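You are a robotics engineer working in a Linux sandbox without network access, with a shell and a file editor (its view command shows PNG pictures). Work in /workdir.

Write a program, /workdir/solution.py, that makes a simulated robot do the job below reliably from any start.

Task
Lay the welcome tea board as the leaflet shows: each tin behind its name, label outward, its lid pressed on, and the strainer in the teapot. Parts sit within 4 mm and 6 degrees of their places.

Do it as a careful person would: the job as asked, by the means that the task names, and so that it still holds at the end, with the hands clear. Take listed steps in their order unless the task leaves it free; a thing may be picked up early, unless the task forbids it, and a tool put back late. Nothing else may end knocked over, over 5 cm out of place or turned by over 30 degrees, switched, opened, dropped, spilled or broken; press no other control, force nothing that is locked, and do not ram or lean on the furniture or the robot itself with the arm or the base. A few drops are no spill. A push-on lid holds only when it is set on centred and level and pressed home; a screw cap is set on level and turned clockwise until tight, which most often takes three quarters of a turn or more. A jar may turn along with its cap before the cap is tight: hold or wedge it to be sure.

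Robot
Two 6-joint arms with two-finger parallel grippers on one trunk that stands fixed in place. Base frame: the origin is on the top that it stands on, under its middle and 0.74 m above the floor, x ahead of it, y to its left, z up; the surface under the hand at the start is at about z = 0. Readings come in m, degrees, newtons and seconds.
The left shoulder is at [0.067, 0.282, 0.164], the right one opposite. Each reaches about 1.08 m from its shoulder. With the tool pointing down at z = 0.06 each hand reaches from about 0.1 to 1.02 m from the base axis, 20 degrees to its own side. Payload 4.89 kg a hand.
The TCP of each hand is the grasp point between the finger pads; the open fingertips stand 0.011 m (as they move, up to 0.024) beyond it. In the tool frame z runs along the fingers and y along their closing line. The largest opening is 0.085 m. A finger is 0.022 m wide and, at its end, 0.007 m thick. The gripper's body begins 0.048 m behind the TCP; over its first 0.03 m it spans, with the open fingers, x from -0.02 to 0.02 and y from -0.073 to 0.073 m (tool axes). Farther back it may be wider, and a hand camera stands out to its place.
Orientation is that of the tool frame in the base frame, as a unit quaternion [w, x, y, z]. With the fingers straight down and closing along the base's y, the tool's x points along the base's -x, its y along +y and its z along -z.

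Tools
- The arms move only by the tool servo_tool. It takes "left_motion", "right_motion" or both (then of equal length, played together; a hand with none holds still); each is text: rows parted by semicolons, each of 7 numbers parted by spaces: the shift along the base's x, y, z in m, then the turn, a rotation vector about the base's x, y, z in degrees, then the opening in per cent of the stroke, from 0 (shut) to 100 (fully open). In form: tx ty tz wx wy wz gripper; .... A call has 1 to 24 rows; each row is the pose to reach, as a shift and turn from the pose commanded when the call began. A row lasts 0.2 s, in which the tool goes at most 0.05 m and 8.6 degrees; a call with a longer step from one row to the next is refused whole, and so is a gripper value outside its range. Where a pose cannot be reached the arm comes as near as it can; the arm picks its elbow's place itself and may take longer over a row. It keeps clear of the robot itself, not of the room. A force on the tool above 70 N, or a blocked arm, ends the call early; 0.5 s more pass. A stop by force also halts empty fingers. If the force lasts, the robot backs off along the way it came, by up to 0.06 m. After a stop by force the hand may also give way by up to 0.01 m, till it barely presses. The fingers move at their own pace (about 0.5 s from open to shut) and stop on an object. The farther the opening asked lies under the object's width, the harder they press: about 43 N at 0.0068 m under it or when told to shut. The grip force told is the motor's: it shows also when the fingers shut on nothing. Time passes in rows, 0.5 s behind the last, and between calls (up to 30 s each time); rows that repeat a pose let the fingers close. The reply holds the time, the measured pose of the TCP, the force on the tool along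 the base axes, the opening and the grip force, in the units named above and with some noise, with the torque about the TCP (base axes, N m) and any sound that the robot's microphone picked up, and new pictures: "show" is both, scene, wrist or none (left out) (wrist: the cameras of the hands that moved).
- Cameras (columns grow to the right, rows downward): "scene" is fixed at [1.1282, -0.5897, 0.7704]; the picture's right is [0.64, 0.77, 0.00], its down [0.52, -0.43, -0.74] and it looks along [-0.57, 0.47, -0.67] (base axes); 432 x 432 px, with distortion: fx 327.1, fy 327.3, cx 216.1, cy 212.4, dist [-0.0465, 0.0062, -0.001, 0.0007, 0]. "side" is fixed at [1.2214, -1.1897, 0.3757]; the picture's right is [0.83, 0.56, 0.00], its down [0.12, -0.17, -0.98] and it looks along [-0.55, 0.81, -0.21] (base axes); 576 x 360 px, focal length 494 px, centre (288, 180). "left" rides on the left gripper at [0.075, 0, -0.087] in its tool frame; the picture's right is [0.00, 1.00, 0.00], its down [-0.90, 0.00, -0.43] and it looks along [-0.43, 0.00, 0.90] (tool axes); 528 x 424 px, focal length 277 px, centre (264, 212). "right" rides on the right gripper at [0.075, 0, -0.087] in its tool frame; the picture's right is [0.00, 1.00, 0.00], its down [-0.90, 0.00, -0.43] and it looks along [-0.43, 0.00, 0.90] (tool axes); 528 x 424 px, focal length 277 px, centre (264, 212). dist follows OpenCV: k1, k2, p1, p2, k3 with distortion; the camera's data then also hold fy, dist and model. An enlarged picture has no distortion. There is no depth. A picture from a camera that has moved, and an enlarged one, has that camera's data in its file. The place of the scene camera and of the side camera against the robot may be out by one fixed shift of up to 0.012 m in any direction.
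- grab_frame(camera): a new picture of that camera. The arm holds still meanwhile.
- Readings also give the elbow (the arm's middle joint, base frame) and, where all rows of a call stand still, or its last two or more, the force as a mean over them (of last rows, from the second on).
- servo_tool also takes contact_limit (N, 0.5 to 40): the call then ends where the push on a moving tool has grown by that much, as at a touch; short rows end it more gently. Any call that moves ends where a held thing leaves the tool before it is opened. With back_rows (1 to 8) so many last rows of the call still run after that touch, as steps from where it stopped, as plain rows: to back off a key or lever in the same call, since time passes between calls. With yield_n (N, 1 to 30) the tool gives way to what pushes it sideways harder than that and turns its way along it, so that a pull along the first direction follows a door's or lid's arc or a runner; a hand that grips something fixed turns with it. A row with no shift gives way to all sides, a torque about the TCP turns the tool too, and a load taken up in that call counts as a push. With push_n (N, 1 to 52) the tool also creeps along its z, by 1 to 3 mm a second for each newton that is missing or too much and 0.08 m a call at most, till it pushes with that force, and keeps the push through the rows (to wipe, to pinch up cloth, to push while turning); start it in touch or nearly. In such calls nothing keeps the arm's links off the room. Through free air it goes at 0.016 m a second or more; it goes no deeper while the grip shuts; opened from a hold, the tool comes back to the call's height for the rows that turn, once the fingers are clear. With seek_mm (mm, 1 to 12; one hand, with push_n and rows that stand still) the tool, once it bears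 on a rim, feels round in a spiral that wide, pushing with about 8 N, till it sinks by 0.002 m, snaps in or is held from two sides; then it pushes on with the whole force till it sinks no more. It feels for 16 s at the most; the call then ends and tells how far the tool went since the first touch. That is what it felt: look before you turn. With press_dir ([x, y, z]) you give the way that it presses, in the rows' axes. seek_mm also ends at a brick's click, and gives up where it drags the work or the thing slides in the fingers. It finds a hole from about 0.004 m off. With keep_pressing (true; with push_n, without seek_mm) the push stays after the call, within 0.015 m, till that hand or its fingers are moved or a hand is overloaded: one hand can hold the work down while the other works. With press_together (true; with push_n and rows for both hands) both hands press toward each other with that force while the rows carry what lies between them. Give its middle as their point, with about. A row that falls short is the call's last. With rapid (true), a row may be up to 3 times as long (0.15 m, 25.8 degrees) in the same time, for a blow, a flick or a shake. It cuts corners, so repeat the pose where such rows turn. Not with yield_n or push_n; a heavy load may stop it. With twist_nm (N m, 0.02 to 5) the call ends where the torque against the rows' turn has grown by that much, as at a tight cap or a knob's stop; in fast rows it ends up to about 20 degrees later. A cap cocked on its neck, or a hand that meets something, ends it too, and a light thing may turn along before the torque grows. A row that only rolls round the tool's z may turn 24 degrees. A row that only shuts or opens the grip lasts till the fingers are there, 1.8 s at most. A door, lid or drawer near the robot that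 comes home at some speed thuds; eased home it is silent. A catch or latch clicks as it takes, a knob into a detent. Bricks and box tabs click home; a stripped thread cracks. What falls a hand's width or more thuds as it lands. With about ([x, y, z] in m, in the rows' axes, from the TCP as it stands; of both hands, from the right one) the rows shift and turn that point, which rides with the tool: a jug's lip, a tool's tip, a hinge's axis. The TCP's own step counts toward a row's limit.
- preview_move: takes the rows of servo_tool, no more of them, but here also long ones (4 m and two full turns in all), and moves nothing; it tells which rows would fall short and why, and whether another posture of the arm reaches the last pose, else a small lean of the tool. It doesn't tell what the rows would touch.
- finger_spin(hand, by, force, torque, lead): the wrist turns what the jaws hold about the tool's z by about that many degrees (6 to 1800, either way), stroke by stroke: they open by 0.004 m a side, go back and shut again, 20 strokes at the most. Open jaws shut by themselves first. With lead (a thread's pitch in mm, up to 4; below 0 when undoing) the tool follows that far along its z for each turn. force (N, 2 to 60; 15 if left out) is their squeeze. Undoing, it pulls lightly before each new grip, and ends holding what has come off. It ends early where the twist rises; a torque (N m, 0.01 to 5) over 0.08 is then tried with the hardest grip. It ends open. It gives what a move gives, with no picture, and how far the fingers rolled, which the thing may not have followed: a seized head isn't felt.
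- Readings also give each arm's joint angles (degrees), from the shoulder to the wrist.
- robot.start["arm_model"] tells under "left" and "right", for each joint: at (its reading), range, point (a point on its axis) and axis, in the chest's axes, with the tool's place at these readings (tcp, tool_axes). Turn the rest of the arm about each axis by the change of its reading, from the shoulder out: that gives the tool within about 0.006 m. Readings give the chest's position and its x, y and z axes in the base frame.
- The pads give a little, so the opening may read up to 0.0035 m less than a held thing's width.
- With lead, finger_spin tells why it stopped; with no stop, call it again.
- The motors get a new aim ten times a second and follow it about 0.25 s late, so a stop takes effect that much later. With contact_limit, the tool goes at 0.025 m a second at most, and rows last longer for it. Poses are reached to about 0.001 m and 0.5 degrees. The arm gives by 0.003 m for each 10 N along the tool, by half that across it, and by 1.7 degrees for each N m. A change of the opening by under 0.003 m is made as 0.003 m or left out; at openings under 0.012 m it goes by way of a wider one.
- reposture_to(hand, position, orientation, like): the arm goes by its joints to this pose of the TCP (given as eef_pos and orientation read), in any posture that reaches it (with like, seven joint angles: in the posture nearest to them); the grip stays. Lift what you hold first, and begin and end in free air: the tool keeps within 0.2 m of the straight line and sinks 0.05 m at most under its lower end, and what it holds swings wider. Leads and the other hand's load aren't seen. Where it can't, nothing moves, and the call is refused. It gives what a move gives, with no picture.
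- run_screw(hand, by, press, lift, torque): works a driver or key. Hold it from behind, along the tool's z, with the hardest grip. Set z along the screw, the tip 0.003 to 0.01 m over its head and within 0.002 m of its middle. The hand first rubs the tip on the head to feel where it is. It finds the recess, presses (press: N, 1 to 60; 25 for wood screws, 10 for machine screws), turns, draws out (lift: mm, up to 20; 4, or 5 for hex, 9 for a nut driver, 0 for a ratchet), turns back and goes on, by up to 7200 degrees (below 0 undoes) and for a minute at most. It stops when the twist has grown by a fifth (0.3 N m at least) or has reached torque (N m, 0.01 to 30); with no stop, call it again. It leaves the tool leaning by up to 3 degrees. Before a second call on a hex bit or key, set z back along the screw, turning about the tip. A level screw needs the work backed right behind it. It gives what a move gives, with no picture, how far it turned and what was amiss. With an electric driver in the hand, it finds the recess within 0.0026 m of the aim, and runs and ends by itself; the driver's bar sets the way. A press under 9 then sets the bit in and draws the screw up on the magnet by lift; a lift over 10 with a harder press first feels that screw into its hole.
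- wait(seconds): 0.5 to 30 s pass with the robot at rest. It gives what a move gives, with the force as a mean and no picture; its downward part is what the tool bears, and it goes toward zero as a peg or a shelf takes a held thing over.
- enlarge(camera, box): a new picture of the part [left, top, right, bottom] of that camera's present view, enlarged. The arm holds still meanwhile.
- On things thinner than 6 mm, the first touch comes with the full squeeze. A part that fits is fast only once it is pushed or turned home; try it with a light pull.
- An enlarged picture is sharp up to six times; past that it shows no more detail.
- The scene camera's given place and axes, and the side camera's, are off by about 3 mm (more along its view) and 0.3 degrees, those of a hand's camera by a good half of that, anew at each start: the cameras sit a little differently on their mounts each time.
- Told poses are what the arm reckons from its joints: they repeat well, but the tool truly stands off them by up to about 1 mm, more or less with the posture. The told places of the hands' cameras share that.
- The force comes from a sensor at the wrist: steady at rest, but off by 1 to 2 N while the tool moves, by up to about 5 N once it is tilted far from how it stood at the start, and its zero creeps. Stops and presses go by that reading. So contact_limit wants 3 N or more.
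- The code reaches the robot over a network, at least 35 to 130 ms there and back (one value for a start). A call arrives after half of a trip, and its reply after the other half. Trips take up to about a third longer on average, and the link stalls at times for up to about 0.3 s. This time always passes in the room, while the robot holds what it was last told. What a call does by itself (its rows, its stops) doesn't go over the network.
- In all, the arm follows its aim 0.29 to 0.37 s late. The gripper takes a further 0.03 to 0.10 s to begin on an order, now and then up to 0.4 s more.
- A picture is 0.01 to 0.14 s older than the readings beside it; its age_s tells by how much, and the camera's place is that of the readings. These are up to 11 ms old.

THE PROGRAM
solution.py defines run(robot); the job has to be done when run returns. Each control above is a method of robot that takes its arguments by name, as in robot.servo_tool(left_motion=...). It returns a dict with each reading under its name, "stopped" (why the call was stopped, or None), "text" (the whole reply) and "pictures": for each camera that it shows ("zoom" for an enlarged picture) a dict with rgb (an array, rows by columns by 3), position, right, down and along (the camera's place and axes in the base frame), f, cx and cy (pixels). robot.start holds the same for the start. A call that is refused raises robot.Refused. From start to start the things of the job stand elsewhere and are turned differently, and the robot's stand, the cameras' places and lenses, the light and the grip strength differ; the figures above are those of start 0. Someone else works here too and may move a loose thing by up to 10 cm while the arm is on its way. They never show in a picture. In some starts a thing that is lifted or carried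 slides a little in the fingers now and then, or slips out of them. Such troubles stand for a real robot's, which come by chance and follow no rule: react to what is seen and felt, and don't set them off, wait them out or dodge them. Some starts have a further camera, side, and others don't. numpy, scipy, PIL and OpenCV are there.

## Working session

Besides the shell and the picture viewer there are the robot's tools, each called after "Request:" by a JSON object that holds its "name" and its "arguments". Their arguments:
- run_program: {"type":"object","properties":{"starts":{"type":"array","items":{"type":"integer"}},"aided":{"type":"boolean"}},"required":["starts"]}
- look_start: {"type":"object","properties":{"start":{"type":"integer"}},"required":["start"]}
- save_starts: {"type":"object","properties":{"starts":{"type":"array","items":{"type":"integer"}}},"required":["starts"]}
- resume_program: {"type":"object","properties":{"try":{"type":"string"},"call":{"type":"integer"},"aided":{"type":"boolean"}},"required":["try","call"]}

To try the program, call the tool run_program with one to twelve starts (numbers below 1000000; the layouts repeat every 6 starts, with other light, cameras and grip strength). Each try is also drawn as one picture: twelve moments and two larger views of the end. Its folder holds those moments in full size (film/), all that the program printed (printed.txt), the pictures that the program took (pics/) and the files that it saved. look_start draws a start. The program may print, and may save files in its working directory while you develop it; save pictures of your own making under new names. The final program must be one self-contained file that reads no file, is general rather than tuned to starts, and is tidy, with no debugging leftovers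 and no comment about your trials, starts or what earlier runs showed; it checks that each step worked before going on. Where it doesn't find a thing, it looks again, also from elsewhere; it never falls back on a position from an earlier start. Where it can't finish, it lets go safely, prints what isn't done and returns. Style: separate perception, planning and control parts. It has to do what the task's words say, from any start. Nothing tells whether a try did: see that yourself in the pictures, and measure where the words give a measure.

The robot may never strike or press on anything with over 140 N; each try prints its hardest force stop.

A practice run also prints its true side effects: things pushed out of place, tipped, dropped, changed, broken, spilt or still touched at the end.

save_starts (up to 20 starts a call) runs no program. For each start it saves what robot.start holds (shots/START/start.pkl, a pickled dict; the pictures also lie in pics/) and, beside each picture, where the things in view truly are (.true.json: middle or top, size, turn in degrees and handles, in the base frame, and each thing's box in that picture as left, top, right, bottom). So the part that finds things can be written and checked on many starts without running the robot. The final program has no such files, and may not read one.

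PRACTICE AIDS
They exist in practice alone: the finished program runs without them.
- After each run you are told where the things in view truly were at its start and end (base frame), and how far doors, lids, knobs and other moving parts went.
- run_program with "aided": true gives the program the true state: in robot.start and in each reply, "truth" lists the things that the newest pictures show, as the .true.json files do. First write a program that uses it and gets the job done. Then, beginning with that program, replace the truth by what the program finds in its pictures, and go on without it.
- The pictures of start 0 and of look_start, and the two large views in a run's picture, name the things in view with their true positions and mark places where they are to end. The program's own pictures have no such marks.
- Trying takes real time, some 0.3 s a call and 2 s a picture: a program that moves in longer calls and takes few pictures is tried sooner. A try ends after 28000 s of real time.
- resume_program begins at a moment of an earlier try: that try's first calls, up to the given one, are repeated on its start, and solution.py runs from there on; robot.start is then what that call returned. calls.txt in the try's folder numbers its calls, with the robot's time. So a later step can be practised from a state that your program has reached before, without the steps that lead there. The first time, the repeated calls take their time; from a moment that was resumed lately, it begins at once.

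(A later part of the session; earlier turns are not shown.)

```bash
cd /workdir; d=$(ls -d runs/031_start74*); echo $d; ls $d; cat $d/printed.txt; sed -n 1,140p $d/dbg.txt | cut -c1-200
```

```text
runs/031_start74
calls.txt
dbg.pkl
dbg.txt
film
film.png
pics
printed.txt
solution.py
trouble: the sencha tin is not where it was
trouble: the breakfast tin is not where it was
trouble: the jasmine tin is not where it was
trouble: the tin lid is not where it was
the tea board is laid
2   fit LEAFLET (297.3,-115.3,-0.0|3.4,t0.0) d -1.0 3.2 -0.0 -0.0 -0.0 1.0 s0.66 p1.00
2 slide_leaflet  
6    feel {'contact_limit': 6}  z 131.6 F [ 0.5 -0.5  1. ] gap 0.0
7    feel {'contact_limit': 15}  z 130.8 F [ 0.5 -2.4  1.3] gap 0.0
10   fit LEAFLET (284.0,-8.1,0.0|3.9,t0.0) d 2.0 -0.7 0.0 0.0 -0.0 0.3 s0.70 p1.00
10   fit LEAFLET (274.1,106.2,0.0|4.4,t0.0) d 0.6 -2.5 0.0 -0.0 -0.0 -0.5 s0.42 p1.00
11 find_board left
13   fit BOARD (467.4,-71.1,-0.0|4.2,t0.0) d 0.0 -1.1 -0.0 -0.0 -0.0 -0.7 s0.58 p0.98
18   fit BOARD (466.4,-70.6,-0.0|4.2,t0.0) d -0.0 -0.0 -0.0 -0.0 0.0 0.0 s0.58 p0.98
18   fit BOARD (466.4,-70.6,-0.0|4.2,t0.0) d -0.0 0.0 0.0 0.0 0.0 0.0 s0.56 p1.00
18   fit BOARD (466.4,-70.6,-0.0|4.2,t0.0) d 0.0 0.0 0.0 -0.0 -0.0 -0.0 s0.54 p1.00
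18 survey  
22   fit TRAY (516.9,291.8,-0.0|-5.7,t0.0) d -0.5 0.4 -0.0 -0.0 -0.0 0.3 s0.42 p1.00
22   fit TRAY (582.9,288.1,0.0|-4.8,t0.0) d 2.6 -0.3 0.0 0.0 0.0 -0.7 s0.43 p1.00
23 find_board right
25   fit BOARD (465.7,-71.9,0.0|4.1,t0.0) d 0.8 1.4 0.0 -0.0 -0.0 0.4 s0.62 p1.00
25   fit BOARD (465.7,-71.9,-0.0|4.1,t0.0) d -0.7 -1.3 0.0 -0.0 0.0 -0.1 s0.62 p1.00
30   fit BOARD (464.7,-70.5,0.0|4.2,t0.0) d -0.0 -0.0 -0.0 -0.0 0.0 0.0 s0.63 p1.00
30   fit BOARD (464.7,-70.5,0.0|4.2,t0.0) d 0.0 0.0 0.0 0.0 0.0 -0.0 s0.60 p1.00
30   fit BOARD (464.7,-70.5,0.0|4.2,t0.0) d 0.0 0.0 -0.0 -0.0 0.0 -0.0 s0.60 p1.00
30 survey  
34   fit TRAY (514.6,-445.1,-0.0|3.0,t0.0) d 0.5 0.2 -0.0 0.0 0.0 0.3 s0.51 p1.00
34   fit SPOON_HOLDER (624.2,-404.7,6.0|2.9,t0.0) d -1.0 -0.7 0.0 0.0 -0.0 -0.3 s0.51 p1.00
34   fit BOTTLE (487.1,294.1,6.0|0.0,t0.0) d 2.8 8.5 0.0 0.0 -0.0 0.0 s0.40 p0.04
34   fit BOTTLE (395.1,-372.7,6.0|-0.0,t0.0) d -0.3 0.5 0.0 0.0 0.0 -0.0 s0.63 p1.00
34   fit BOTTLE (402.9,-529.1,6.0|-0.0,t0.0) d -0.2 -0.6 0.0 -0.0 0.0 -0.0 s0.55 p1.00
34   fit BOTTLE (395.1,-372.7,6.0|-0.0,t0.0) d -7.9 -4.6 0.0 0.0 0.0 -0.0 s0.63 p1.00
34   fit TIN_green (406.5,381.7,0.0|-3.9,t0.0) d -1.8 2.1 0.0 -0.0 -0.0 -3.9 s0.54 p0.72
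34   fit TIN_red (394.3,224.1,-0.0|-4.9,t0.0) d -1.4 0.8 -0.0 -0.0 -0.0 -4.9 s0.56 p0.75
34   fit TIN_blue (400.5,301.9,0.0|-5.9,t0.0) d -1.5 0.5 0.0 0.0 -0.0 -5.9 s0.52 p0.85
34   fit TIN_LID (626.1,208.0,6.0|-0.0,t0.0) d -0.2 -0.1 -0.0 -0.0 0.0 -0.0 s0.68 p1.00
34   fit TIN_LID (633.2,283.3,6.0|-0.0,t0.0) d -0.3 0.4 -0.0 0.0 0.0 -0.0 s0.66 p1.00
34   fit TIN_LID (639.4,355.8,6.0|-0.0,t0.0) d 1.1 0.3 -0.0 -0.0 0.0 -0.0 s0.65 p1.00
34   fit TEAPOT (536.1,-444.2,6.0|1.5,t0.0) d -0.6 0.3 0.0 -0.0 -0.0 1.5 s0.49 p0.62
34   fit STRAINER (472.4,216.0,6.0|-0.0,t0.0) d 0.0 -0.6 -0.0 -0.0 -0.0 -0.0 s0.44 p1.00
34   fit STRAINER (479.7,299.2,6.0|-0.0,t0.0) d 0.7 -0.2 0.0 -0.0 -0.0 -0.0 s0.43 p1.00
34   fit STRAINER (472.4,216.0,6.0|-0.0,t0.0) d -4.4 -5.0 0.0 0.0 -0.0 -0.0 s0.44 p1.00
34   fit STRAINER (430.9,-449.5,6.0|0.0,t0.0) d 0.5 -0.6 0.0 -0.0 0.0 0.0 s0.74 p1.00
34   fit STRAINER (430.9,-449.5,6.0|0.0,t0.0) d -7.7 5.6 0.0 -0.0 0.0 0.0 s0.74 p1.00
34   fit CUP (477.5,216.3,6.0|0.0,t0.0) d 0.5 0.3 0.0 -0.0 0.0 0.0 s0.74 p1.00
34   fit CUP (484.4,296.8,6.0|-0.0,t0.0) d -1.3 -0.4 0.0 0.0 0.0 -0.0 s0.72 p1.00
34   fit JAR (491.3,375.8,6.0|-0.0,t0.0) d -0.9 0.1 0.0 0.0 0.0 -0.0 s0.71 p0.93
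34   fit JAR_LID (566.1,326.0,6.0|-0.0,t0.0) d 0.4 -1.2 0.0 0.0 0.0 -0.0 s0.52 p0.82
34   fit TEAPOT_LID (629.5,-513.6,6.0|-0.0,t0.0) d -0.5 0.3 0.0 -0.0 -0.0 -0.0 s0.56 p1.00
34 advance bottle
34 plan bottle right place (395.1,-372.7,6.0|4.2,t0.0)>(390.3,-151.2,10.0|4.2,t0.0) yaw 4>4 lean 0>0 0.3s
36   fit BOTTLE (394.8,-373.2,6.0|4.2,t0.0) d -0.3 -0.5 0.0 -0.0 0.0 0.0 s0.59 p1.00
36 pick_up right bottle
39    wait [-0.16, 0.12, -0.27] [0.19, -0.29, 0.19]
40    feel {'contact_limit': 6}  z 148.0 F [0.5 0.1 0.8] gap 47.3
42   fit BOTTLE (394.8,-372.5,6.0|4.2,t0.2) d 0.5 0.2 0.0 0.0 -0.0 0.0 s0.57 p1.00
43    feel {'contact_limit': 20}  z 162.8 F [ 0.3  0.4 -2.2] gap 27.3
44    wait [-0.15, 0.04, -0.25] [0.0, 0.16, -2.3]
45 take_aim right bottle
46   fit BOARD (464.8,-70.7,0.0|4.2,t0.0) d 0.1 -0.1 0.0 0.0 -0.0 0.0 s0.60 p1.00
47   fit BOTTLE (390.8,-150.6,51.8|4.1,t0.2) d -0.0 -0.1 -0.1 -0.0 -0.0 -0.0 s0.54 p1.00
47   fit BOTTLE (390.7,-151.0,52.8|4.1,t0.6) d -0.9 0.4 0.9 -0.3 -0.4 -0.0 s0.55 p1.00
48    feel {'contact_limit': 6}  z 170.7 F [ 0.1 -0.1 -1.9] gap 27.3
51    feel {'contact_limit': 7} STOP z 152.2 F [-0.2  0.1 -1.9] gap 27.3
51 release bottle short -0.1
53 inspect right bottle
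54   fit BOARD (464.6,-70.7,0.0|4.2,t0.0) d -0.1 -0.0 0.0 0.0 -0.0 0.0 s0.62 p1.00
55   fit BOTTLE (390.7,-151.5,10.4|4.2,t0.0) d 0.3 -0.1 0.4 -0.0 -0.0 0.0 s0.62 p1.00
55 advance bottle
55 plan bottle right place (402.9,-529.1,6.0|4.2,t0.0)>(396.2,-231.1,10.0|4.2,t0.0) yaw -26>-26 lean 12>12 5.3s
57   fit BOTTLE (403.0,-529.1,6.0|4.2,t0.0) d 0.1 0.0 0.0 0.0 0.0 -0.0 s0.60 p1.00
57 pick_up right bottle
58    wait [-0.19, 0.06, -0.18] [-0.18, -0.23, 0.44]
59    feel {'contact_limit': 6}  z 148.3 F [-0.2 -0.6  0.7] gap 47.3
61   fit BOTTLE (403.0,-528.7,6.0|4.0,t0.2) d 0.1 0.0 0.0 -0.0 0.0 0.0 s0.61 p1.00
62    feel {'contact_limit': 20}  z 163.3 F [-0.1 -0.3 -2.3] gap 27.3
63    wait [-0.24, 0.08, -0.18] [-0.05, -0.31, -2.14]
65    feel {'contact_limit': 6}  z 195.4 F [ 0.3 -0.3 -1.4] gap 27.3
65 take_aim right bottle
66   fit BOARD (465.0,-70.8,0.0|4.2,t0.0) d 0.4 -0.1 0.0 0.0 -0.0 -0.0 s0.64 p1.00
67   fit BOTTLE (396.4,-231.9,53.6|4.5,t0.3) d -0.0 -0.2 -0.6 -0.0 0.0 -0.0 s0.64 p1.00
67   fit BOTTLE (396.2,-232.1,53.8|4.5,t0.4) d -0.0 0.2 0.1 -0.2 0.0 -0.0 s0.66 p1.00
68    feel {'contact_limit': 6}  z 169.3 F [-0.1 -0.4 -1.3] gap 27.3
70    feel {'contact_limit': 7} STOP z 152.6 F [ 0.5 -0.3 -1.4] gap 27.3
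70 release bottle short 0.8
72 inspect right bottle
73   fit BOARD (464.8,-70.5,0.0|4.2,t0.0) d -0.2 0.3 0.0 0.0 -0.0 0.0 s0.65 p1.00
74   fit BOTTLE (396.6,-231.3,11.0|4.2,t0.0) d 0.2 -0.4 1.0 0.0 -0.0 -0.0 s0.65 p1.00
74 advance sencha tin
74 plan sencha tin left place (406.5,381.7,0.0|-3.9,t0.0)>(383.6,-56.4,10.0|4.2,t0.0) yaw -94>-86 lean 12>12 0.2s
77    feel {'contact_limit': 6}  z 114.8 F [-0.3  0.9 -0.8] gap 60.5
78   fit TIN_green (408.0,378.2,0.0|-4.4,t0.0) d 1.6 -3.4 0.0 0.0 0.0 -0.6 s0.33 p0.65
78 lose sencha tin
78 RAISE the sencha tin is not where it was
78 recover sencha tin
78 find_board left
81   fit BOARD (466.4,-70.7,-0.0|4.3,t0.0) d 1.5 -0.7 -0.0 0.0 0.0 0.5 s0.57 p0.97
81   fit BOARD (466.4,-70.7,0.0|4.3,t0.0) d 1.6 -0.2 -0.0 0.0 0.0 0.0 s0.57 p0.97
81 advance sencha tin
81 search sencha tin
81 survey  
85   fit TIN_red (393.1,222.8,-0.0|-5.4,t0.0) d -1.3 -1.3 -0.0 0.0 0.0 -0.5 s0.50 p0.56
85   fit TIN_blue (399.7,302.1,-0.0|-4.7,t0.0) d -0.8 0.1 -0.0 0.0 -0.0 1.2 s0.55 p0.80
85   fit CUP (477.6,216.0,6.0|0.0,t0.0) d 0.1 -0.3 0.0 -0.0 -0.0 0.0 s0.67 p1.00
85   fit CUP (484.6,296.7,6.0|-0.0,t0.0) d 0.2 -0.1 0.0 0.0 0.0 -0.0 s0.68 p1.00
85   fit JAR (491.1,375.4,6.0|0.0,t0.0) d -0.2 -0.3 0.0 0.0 0.0 0.0 s0.73 p1.00
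85   fit TIN_green (407.0,380.6,0.0|-2.7,t0.0) d -2.4 1.8 0.0 -0.0 -0.0 -2.7 s0.48 p0.80
85   fit TIN_green (385.2,-56.7,10.0|4.3,t0.0) d 0.0 0.0 0.0 0.0 0.0 0.0 s0.00 p0.00
85 tumbled  
85   fit TIN_green (403.4,380.0,2.9|175.9,t5.0) d 4.9 -1.5 -5.2 -1.1 -10.0 -4.0 s0.56 p0.82
85   fit TIN_green (405.0,390.0,5.9|173.4,t10.6) d 5.9 -2.6 -4.6 0.3 -8.3 8.0 s0.52 p0.80
85   fit TIN_green (420.0,385.9,4.3|84.1,t11.4) d -2.2 0.6 -6.3 -6.2 -0.4 9.1 s0.42 p0.68
85   fit TIN_green (395.7,376.3,9.7|-87.2,t13.1) d 1.9 6.1 -1.2 5.5 0.9 -12.7 s0.41 p0.80
85 examine sencha tin
91    feel {'contact_limit': 6}  z 184.7 F [-1.1 -0.5 -0.8] gap 60.5
92   fit TIN_green (408.8,379.5,6.8|175.5,t0.4) d 2.6 -0.9 4.0 0.6 -4.8 -0.4 s0.55 p0.57
92   fit TIN_green (409.1,379.2,6.8|175.1,t0.0) d 0.1 -0.1 -0.0 0.0 -0.0 -0.3 s0.56 p0.55
92 plan sencha tin left place (409.1,379.2,6.8|-4.9,t0.0)>(385.2,-56.7,10.0|4.3,t0.0) yaw -95>-86 lean 18>18 0.3s
94    feel {'contact_limit': 6}  z 122.2 F [-0.1  1.4 -1.1] gap 60.5
95   fit TIN_green (409.0,379.4,6.8|-4.8,t0.0) d -0.1 0.3 -0.0 -0.0 0.0 0.0 s0.73 p0.70
95 pick_up left sencha tin
98    wait [0.34, 0.59, -1.14] [0.16, -0.2, -0.31]
99    feel {'contact_limit': 6}  z 59.5 F [-0.2  0.7 -0.3] gap 60.5
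101   fit TIN_green (409.0,379.4,6.8|-5.0,t0.2) d 0.1 0.3 -0.0 0.0 -0.0 0.0 s0.65 p0.36
102    feel {'contact_limit': 20}  z 74.8 F [-0.1  1.  -2.5] gap 48.1
103    wait [-0.24, 1.06, -2.38] [0.18, -0.21, -0.29]
105    feel {'contact_limit': 6}  z 114.7 F [ 0.   0.8 -1.4] gap 48.1
105 take_aim left sencha tin
106   fit BOARD (466.4,-70.9,0.0|4.2,t0.0) d -0.0 -0.2 0.0 0.0 -0.0 -0.0 s0.58 p1.00
107   fit TIN_green (384.7,-56.0,62.2|4.3,t0.3) d 0.0 -0.1 -1.2 -0.0 0.0 0.0 s0.40 p0.40
107   fit TIN_green (384.7,-56.5,61.4|4.3,t0.2) d 0.5 -0.1 -0.8 0.1 -0.1 -0.0 s0.63 p0.40
108    feel {'contact_limit': 6}  z 80.7 F [ 0.3  0.7 -1.6] gap 48.1
111    feel {'contact_limit': 7} STOP z 63.6 F [-0.1  0.8 -0.1] gap 48.1
111 release sencha tin short 0.3
113 inspect left sencha tin
114   fit BOARD (466.4,-70.9,0.0|4.2,t0.0) d 0.0 -0.0 0.0 0.0 -0.0 -0.0 s0.61 p1.00
115   fit TIN_green (385.7,-56.3,10.7|4.3,t0.0) d 0.6 0.5 0.7 -0.0 -0.0 0.1 s0.72 p0.60
115 advance breakfast tin
115 plan breakfast tin left place (393.1,222.8,-0.0|-5.4,t0.0)>(380.0,13.0,10.0|4.2,t0.0) yaw 85>94 lean 0>0 0.1s
118    feel {'contact_limit': 6}  z 112.9 F [-0.3  0.1  0.3] gap 60.1
119   fit TIN_red (395.8,227.7,-0.0|-8.3,t0.0) d 2.8 4.9 0.0 -0.0 0.0 -2.9 s0.30 p0.75
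119 lose breakfast tin
119 RAISE the breakfast tin is not where it was
119 recover breakfast tin
119 find_board left
```

```bash
cd /workdir; cat my/src/f_looking.py my/src/g_job.py
```

```text
# ======================================================================================
# Looking around: taking the cameras to where they show what is not known yet
# ======================================================================================

class Lookout:
    """Finds things, and looks again from elsewhere when a view does not show them."""
    TRAY_DISTANCE, AREA_REACH = 370, 220
    BEHIND_TRAYS = [(np.array([230, y, 0]), 190) for y in (370, -400)]

    def __init__(self, mover, scene):
        self.mover, self.scene = mover, scene

    def find_leaflet(self, arm):
        R, mirror = attitude(0, 40), np.array([1, SIDES[arm.side], 1])
        for eye in ((400, 80, 520), (470, 130, 520), (440, 30, 460)):
            arm.move(Pose(eye * mirror - R @ CAMERA_IN_TOOL.p, R))
            if self.scene.find_fixture(self.scene.leaflet, [arm.look()], Pose((280, 0, 0)),
                                       (90, 200, 0, 0, 0, 20), 0.5):
                return
        raise Trouble('the leaflet is not to be seen')

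    def find_board(self, arm):
        for x, y, height in ((460, -60, 480), (520, -140, 420), (520, 60, 420)):
            centre = np.array([x, y, BOARD_TOP])
            view = self.mover.look_at(arm, centre, (0, 0, height),
                                      points=square_around(centre, 200, 290))
            if self.scene.find_fixture(self.scene.board, [view], Pose((470, -50, 0)),
                                       (130, 200, 0, 0, 0, 30), 0.4):
                return view
        raise Trouble('the board is not to be seen')

    def follow_board(self, arm):
        """The view from where the hand is, if it confirms the board; else find the board anew."""
        view = arm.look()
        if self.scene.confirm_board([view]):
            return view
        self.find_board(arm)
        return None

    def calibrate(self, arm):
        """Learn how the hand's camera sits on its mount, from three views of the board."""
        board = self.scene.board
        for _ in range(3):
            views = [self.find_board(arm)]
            centre = board.pose((0, 0, BOARD_TOP))
            views += [self.mover.look_at(arm, centre, (0, 0, 290), [yaw]) for yaw in (90, -90)]
            match, correction = Matcher(BOARD, views).calibrate(board.pose)
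            if all(Matcher(BOARD, [view]).locate(match.pose, [0] * 6).support > 0.35
                   for view in views):
                board.put(match.pose)
                arm.mount = arm.mount @ correction
                return views
        raise Trouble(f'the {arm.side} camera does not agree with itself')

    def area(self, side):
        """The middle of the table beside the board; side is 1, -1, or 0 for the board's own."""
        return np.array([490, self.scene.board.pose.p[1] + side * self.TRAY_DISTANCE, 0])

    def survey(self, centre, reach):
        arm = self.mover.use(sides_for(centre)[0])
        points, inward = square_around(centre, reach, reach, (0, 60)), -SIDES[arm.side]
        views = [self.mover.look_at(arm, centre - (40, 0, 0), offset, points=points)
                 for offset in ((70, 40 * inward, 520), (190, 80 * inward, 430))]
        return Survey(views, centre, reach)

    def take_stock(self):
        """Find the board, read its names, and find the trays and the parts on them."""
        scene, surveys = self.scene, []
        for side, sign in SIDES.items():
            board_views = self.calibrate(self.mover.use(side))
            survey = self.survey(self.area(sign), self.AREA_REACH)
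            scene.find_fixture(scene.trays[side], survey.views, Pose(survey.centre),
                               (100, 100, 0, 0, 0, 30), 0.3)
            surveys.append(survey)
        scene.parts = leaflet_steps(scene.board, plate_paints(board_views, scene.board.pose))
        scene.find_standing(surveys)

    def search(self, thing):
        """Look for a thing around where it was last, then all over the table; True if found."""
        last_seen = thing.last_seen
        for sighting in self._sightings(thing):
            thing.put(*sighting)
            if self.examine(thing):
                return True
            thing.last_seen = last_seen
        return False

    def _sightings(self, thing):
        areas = [(self.area(side), self.AREA_REACH) for side in (1, -1, 0)] + self.BEHIND_TRAYS
        if thing.last_seen is not None:
            areas.sort(key=lambda area: math.dist(area[0], thing.last_seen))
            areas.insert(0, (thing.last_seen * (1, 1, 0), 150))
        if thing.shape is SPOON:
            yield from self.scene.free_slots(thing)
        for centre, reach in areas:
            survey = self.survey(centre, reach)
            self.recheck(survey.views)
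            yield from self.scene.sightings(thing, survey)

    def recheck(self, views):
        for thing in self.scene.doubtful(views):
            self.examine(thing)

    def examine(self, part):
        """Measure a part from three sides and close by; it is lost if that does not show it."""
        scene, arm = self.scene, self.mover.use(sides_for(part.middle)[0])
        views = [self.mover.look_at(arm, part.middle, offset, points=part.corners(20))
                 for offset in ((-20, 120, 270), (-20, -120, 270), (130, 0, 260))]
        if scene.level(part.middle) > TRAY_FLOOR:
            self.follow_board(arm)
        if scene.measure(part, views):
            scene.read_labels(views)
        else:
            scene.lose(part)
        return part.seat is not None

    def read_label(self, tin):
        """Look at one face of a tin after the other until the label is found."""
        arm, views = self.mover.use(sides_for(tin.middle)[0]), []
        for face in map(tin.pose.spun, range(0, 360, 90)):
            if not tin.label_seen:
                views.append(self.mover.look_at(arm, face.p, face.R @ (160, 0, 280),
                                                range(-90, 91, 45), tin.corners(30)))
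                self.scene.read_labels(views)

    def review(self):
        """Look over the whole board, so that what has left its place is noticed."""
        arm, board = self.mover.active, self.scene.board
        views = [self.find_board(arm)]
        views.append(self.mover.look_at(arm, board.middle, (180, 0, 330), points=board.corners(30)))
        self.recheck(views)


# ======================================================================================
# The job
# ======================================================================================

class Handler:
    """Takes a part, carries it and sets it down, checking each step by sight or by touch."""
    SIDESTEPS = [(0, 0), (0, 0), (2, 0), (-2, 0), (0, 2), (0, -2)]

    def __init__(self, mover, lookout, scene):
        self.mover, self.lookout, self.scene = mover, lookout, scene

    def move(self, part):
        """Bring a part to its place, or else make the move that lets it be taken better."""
        arm, transfer = self.approach(part)
        self.pick_up(arm, transfer)
        if transfer.carrier is None:
            self.put_down(arm, transfer.target)
        else:
            self.set_in_place(arm, transfer)
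        if transfer.carrier is None or not looks_down(arm.pose):
            self.lookout.examine(transfer.part)
        else:
            self.inspect(arm, transfer.part)

    def approach(self, part):
        """Bring an open hand over a part, and plan anew if the part has shifted meanwhile."""
        scene = self.scene
        for _ in range(3):
            transfer = plan_transfer(scene, part)
            arm, taken = self.mover.use(transfer.side), transfer.part
            arm.opening = transfer.grip.opening
            taken.tried_grasps += (transfer.tool_for(taken.pose),)
            self.mover.travel(arm, transfer.tool_over(taken.pose))
            watched = scene.holder if taken.carrier is scene.holder else taken
            if not scene.confirm(watched, [arm.look(watched.corners(22))], (12, 12, 0, 0, 0, 8),
                                 0.22 if taken.fallen else 0.35):
                scene.lose(watched)
                raise Trouble(f'the {taken.name} is not where it was')
            if math.dist(transfer.origin.p, taken.pose.p) < 5:
                return arm, transfer
        raise Trouble(f'the {part.name} does not keep still')

    def pick_up(self, arm, transfer):
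        part, grip = transfer.part, transfer.grip
        grasp = transfer.tool_for(part.pose)
        arm.settle(transfer.tool_over(part.pose))
        unladen = arm.weigh()
        if arm.feel(grasp, 6) and math.dist(arm.pose.p, grasp.p) > 4:
            raise Trouble(f'the fingers met something at the {part.name}')
        arm.grip()
        if not max(grip.width - 4.5, grip.width / 2) < arm.gap < grip.width + 2.5:
            raise Trouble(f'the fingers closed to {arm.gap:.0f} mm on the {part.name}')
        pose = (arm.pose @ transfer.hold).at_height(part.pose.p[2])
        if part.shape is not SPOON and not part.fallen:
            match = locate_gripped(grip, arm.look(part.corners(12)), pose, self.scene.blocks(part))
            if match.support < 0.25:
                raise Trouble(f'the {part.name} is not between the fingers')
            pose = match.pose
        transfer.hold = arm.pose.inverse() @ pose
        arm.load, part.snapped = transfer, False
        arm.feel(arm.pose.raised(35 if part.shape is SPOON else 15), 20)
        if arm.weigh() - unladen > grip.weight + 2.3:
            arm.feel(grasp, 10)
            self.release(arm, pose)
            raise Trouble(f'something else comes up with the {part.name}')
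        part.tried_grasps = ()

    def set_in_place(self, arm, transfer):
        """Lower the part into its place by feel; where it sits on a rim, lift it and aim again."""
        part = transfer.part
        depth, allowance = (3, 1.5) if part.snaps else (-12, part.entry / 2)

        def tool_at(height, aside=(0, 0)):
            tool = transfer.tool_for(transfer.target)
            return tool.shifted(turn(z=tool.yaw) @ (*aside, height))

        for aside in self.SIDESTEPS:
            self.mover.travel(arm, tool_at(part.entry + max(30, transfer.grip.overlap)))
            if looks_down(arm.pose) and not self.take_aim(arm, transfer):
                continue
            above = tool_at(part.entry + 6, aside)
            if arm.feel(above, 6):
                continue
            arm.settle(above)
            arm.feel(tool_at(depth, aside), 7, gentle=part.entry + 6 - depth)
            if arm.pose.p[2] - tool_at(max(depth, 0)).p[2] < allowance:
                self.release(arm, transfer.target, transfer.carrier)
                return
        raise Trouble(f'the {part.name} does not go into its place')

    def take_aim(self, arm, transfer):
        """Measure the place and the part in the fingers; False if the hand had to go and look."""
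        scene, part = self.scene, transfer.part
        view = self.lookout.follow_board(arm)
        if view is None:
            return False
        if part.support is not scene.board:
            if not scene.confirm(part.support, [view], (4, 4, 0, 0, 0, 3)):
                scene.lose(part.support)
                raise Trouble(f'the {part.support.name} is not where it was')
        corners = part.corners(8)
        view = arm.look(np.vstack([corners, corners - (0, 0, transfer.grip.overlap)]))
        match = locate_held(transfer.grip, view, transfer.hold)
        if match.support < (0.15 if part.shape is SPOON else 0.25):
            raise Trouble(f'the {part.name} is not to be seen in the hand')
        transfer.hold = view.tool.inverse() @ match.pose
        return True

    def put_down(self, arm, pose):
        """Carry the load over a pose, if that can be done, and lower it until it bears."""
        transfer = arm.load
        height = max(30, transfer.grip.overlap)
        try:
            self.mover.travel(arm, transfer.tool_for(pose).raised(height))
        except Trouble:
            if arm.load is None:
                raise
        part = transfer.part
        drop = part.pose(part.shape.skin)[:, 2].min() - self.scene.level(part.middle) + 10
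        arm.feel(arm.pose.raised(-drop), 5, gentle=40)
        self.release(arm, part.shape.resting(part.pose.R, self.scene.ground(part.middle)))

    @staticmethod
    def release(arm, pose, carrier=None):
        """Let go and lift the hand. Leaning fingers open wider, to pass up along the part."""
        transfer = arm.load
        transfer.part.put(pose, carrier)
        if not looks_down(arm.pose):
            arm.opening = min(arm.opening + 16, FULL_GAP)
        arm.let_go()
        arm.move(arm.pose.at_height(transfer.tool_over(pose).p[2]))

    def inspect(self, arm, part):
        self.lookout.follow_board(arm)
        spans = (5, 5, 4, 0, 0, part.shape.twist)
        if not self.scene.confirm(part, [arm.look(part.corners(20))], spans):
            self.lookout.examine(part)

    def press_home(self, lid):
        """Press on the lid's middle with shut fingers until it is heard to snap."""
        arm = self.mover.active
        top = lid.pose((0, 0, lid.shape.height))
        touching = Pose(top + (0, 0, fingertip(0)), attitude(arm.pose.yaw))
        arm.opening = 0.0
        self.mover.travel(arm, touching.raised(20))
        for force in (30, 42):
            if not lid.snapped:
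                arm.feel(touching.raised(-3), 3, gentle=15)
                arm.press(force)
                lid.snapped = arm.link.heard('snap')
        arm.opening = GRIPS[lid.name].opening
        arm.move(touching.raised(25))
        if not lid.snapped:
            raise Trouble(f'the {lid.name} was not heard to snap on')


class Job:
    """Works through the leaflet's steps, always on the first one that is not done."""
    PASSES, EFFORTS, SEARCHES = 2, 8, 5
    BETWEEN_THE_ARMS = -3
    UNSEEN_THINGS = [box((330, 750), (-600, 500), (0, 150))]

    def __init__(self, robot):
        self.scene = Scene()
        self.mover = Mover(robot, self.scene)
        self.lookout = Lookout(self.mover, self.scene)
        self.handler = Handler(self.mover, self.lookout, self.scene)
        self.efforts, self.searches = collections.Counter(), collections.Counter()
        self.leaflet_home = None

    def prepare(self):
        """The upper arms would meet the leaflet, unless it stands between them for the time."""
        self.lookout.find_leaflet(self.mover.arms['right'])
        self.leaflet_home = self.scene.leaflet.pose.p[1]
        self.slide_leaflet(self.BETWEEN_THE_ARMS, self.UNSEEN_THINGS)
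        self.lookout.take_stock()

    def slide_leaflet(self, y, blocks):
        leaflet = self.scene.leaflet
        for _ in range(4):
            shift = (y - leaflet.pose.p[1]) / leaflet.pose.R[1, 1]
            if abs(shift) < 10:
                return
            side = 'right' if shift > 0 else 'left'
            arm = self.mover.use(side, LEAFLET.blocks_at(leaflet.pose @ Pose((0, shift, 0))))
            start = Pose((470, SIDES[side] * 140, 350), attitude(0, 20))
            way_in, pushed, way_out = plan_leaflet_push(side, start, leaflet.pose, abs(shift),
                                                        WALLS + blocks)
            self.mover.travel(arm, start)
            arm.opening = 0.0
            arm.move(way_in[0])
            if not arm.feel(way_in[1], 6):
                arm.feel(pushed, 15)
            arm.move(*(pose.shifted(arm.pose.p - pushed.p) for pose in way_out), start)
            arm.opening = FULL_GAP
            self.lookout.find_leaflet(arm)
        raise Trouble('the leaflet does not slide')

    def lay_board(self):
        for _ in range(self.PASSES):
            if self.next_part():
                self.lay_parts()
                self.attempt(self.lookout.review)
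                self.efforts.clear()

    def next_part(self):
        return next((part for part in self.scene.parts
                     if not part.laid and self.efforts[part] < self.EFFORTS
                     and (part.support is self.scene.board or part.support.laid)), None)

    def lay_parts(self):
        while part := self.next_part():
            self.efforts[part] += 1
            if not self.attempt(self.advance, part):
                self.attempt(self.recover, part)

    def attempt(self, step, *arguments):
        """Take a step; False if it failed. No failure may keep the hands from letting go."""
        try:
            step(*arguments)
        except Exception as trouble:
            print(f'trouble: {trouble}')
            if isinstance(trouble, Slipped):
                self.scene.lose(trouble.part)
            return False
        return True

    def advance(self, part):
        """Do what a part needs next. No part is carried while another's place is unknown."""
        for thing in self.scene.missing():
            if thing.seat is None and self.searches[thing] < self.SEARCHES:
                self.searches[thing] += 1
                if not self.lookout.search(thing):
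                    self.searches[thing] += 2
        if part.support.seat is None:
            return
        take_nearest(part, self.scene.parts)
        if part.carrier is part.support and not part.in_place:
            self.lookout.examine(part)
        if part.seat is None:
            return
        if not part.facing_known and not part.fallen:
            self.lookout.read_label(part)
        if not part.in_place:
            self.handler.move(part)
        if part.in_place and not part.laid:
            self.handler.press_home(part)

    def recover(self, part):
        self.free_hands()
        self.lookout.find_board(self.mover.active)
        if part.seat:
            self.lookout.examine(part)

    def free_hands(self):
        for arm in self.mover.arms.values():
            if arm.load:
                self.attempt(self.handler.put_down, arm, arm.load.origin)
            if arm.gripping:
                arm.let_go()

    def restore_leaflet(self):
        if self.leaflet_home is not None:
            arm = self.mover.active or self.mover.arms['right']
            self.mover.park(arm)
            self.lookout.find_leaflet(arm)
            known = self.scene.blocks(self.scene.leaflet)
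            self.slide_leaflet(self.leaflet_home, known if self.scene.parts else self.UNSEEN_THINGS)

    def carry_out(self):
        """Gives what is not done."""
        if self.attempt(self.prepare):
            self.lay_board()
        self.attempt(self.free_hands)
        undone = [f'laying the {part.name}' for part in self.scene.parts if not part.laid]
        if not self.scene.parts:
            undone.append('laying the board')
        if not self.attempt(self.restore_leaflet):
            undone.append('putting the leaflet back')
        for arm in self.mover.arms.values():
            self.attempt(self.mover.park, arm)
        return undone


def run(robot):
    undone = Job(robot).carry_out()
    print('not done: ' + ', '.join(undone) if undone else 'the tea board is laid')
```

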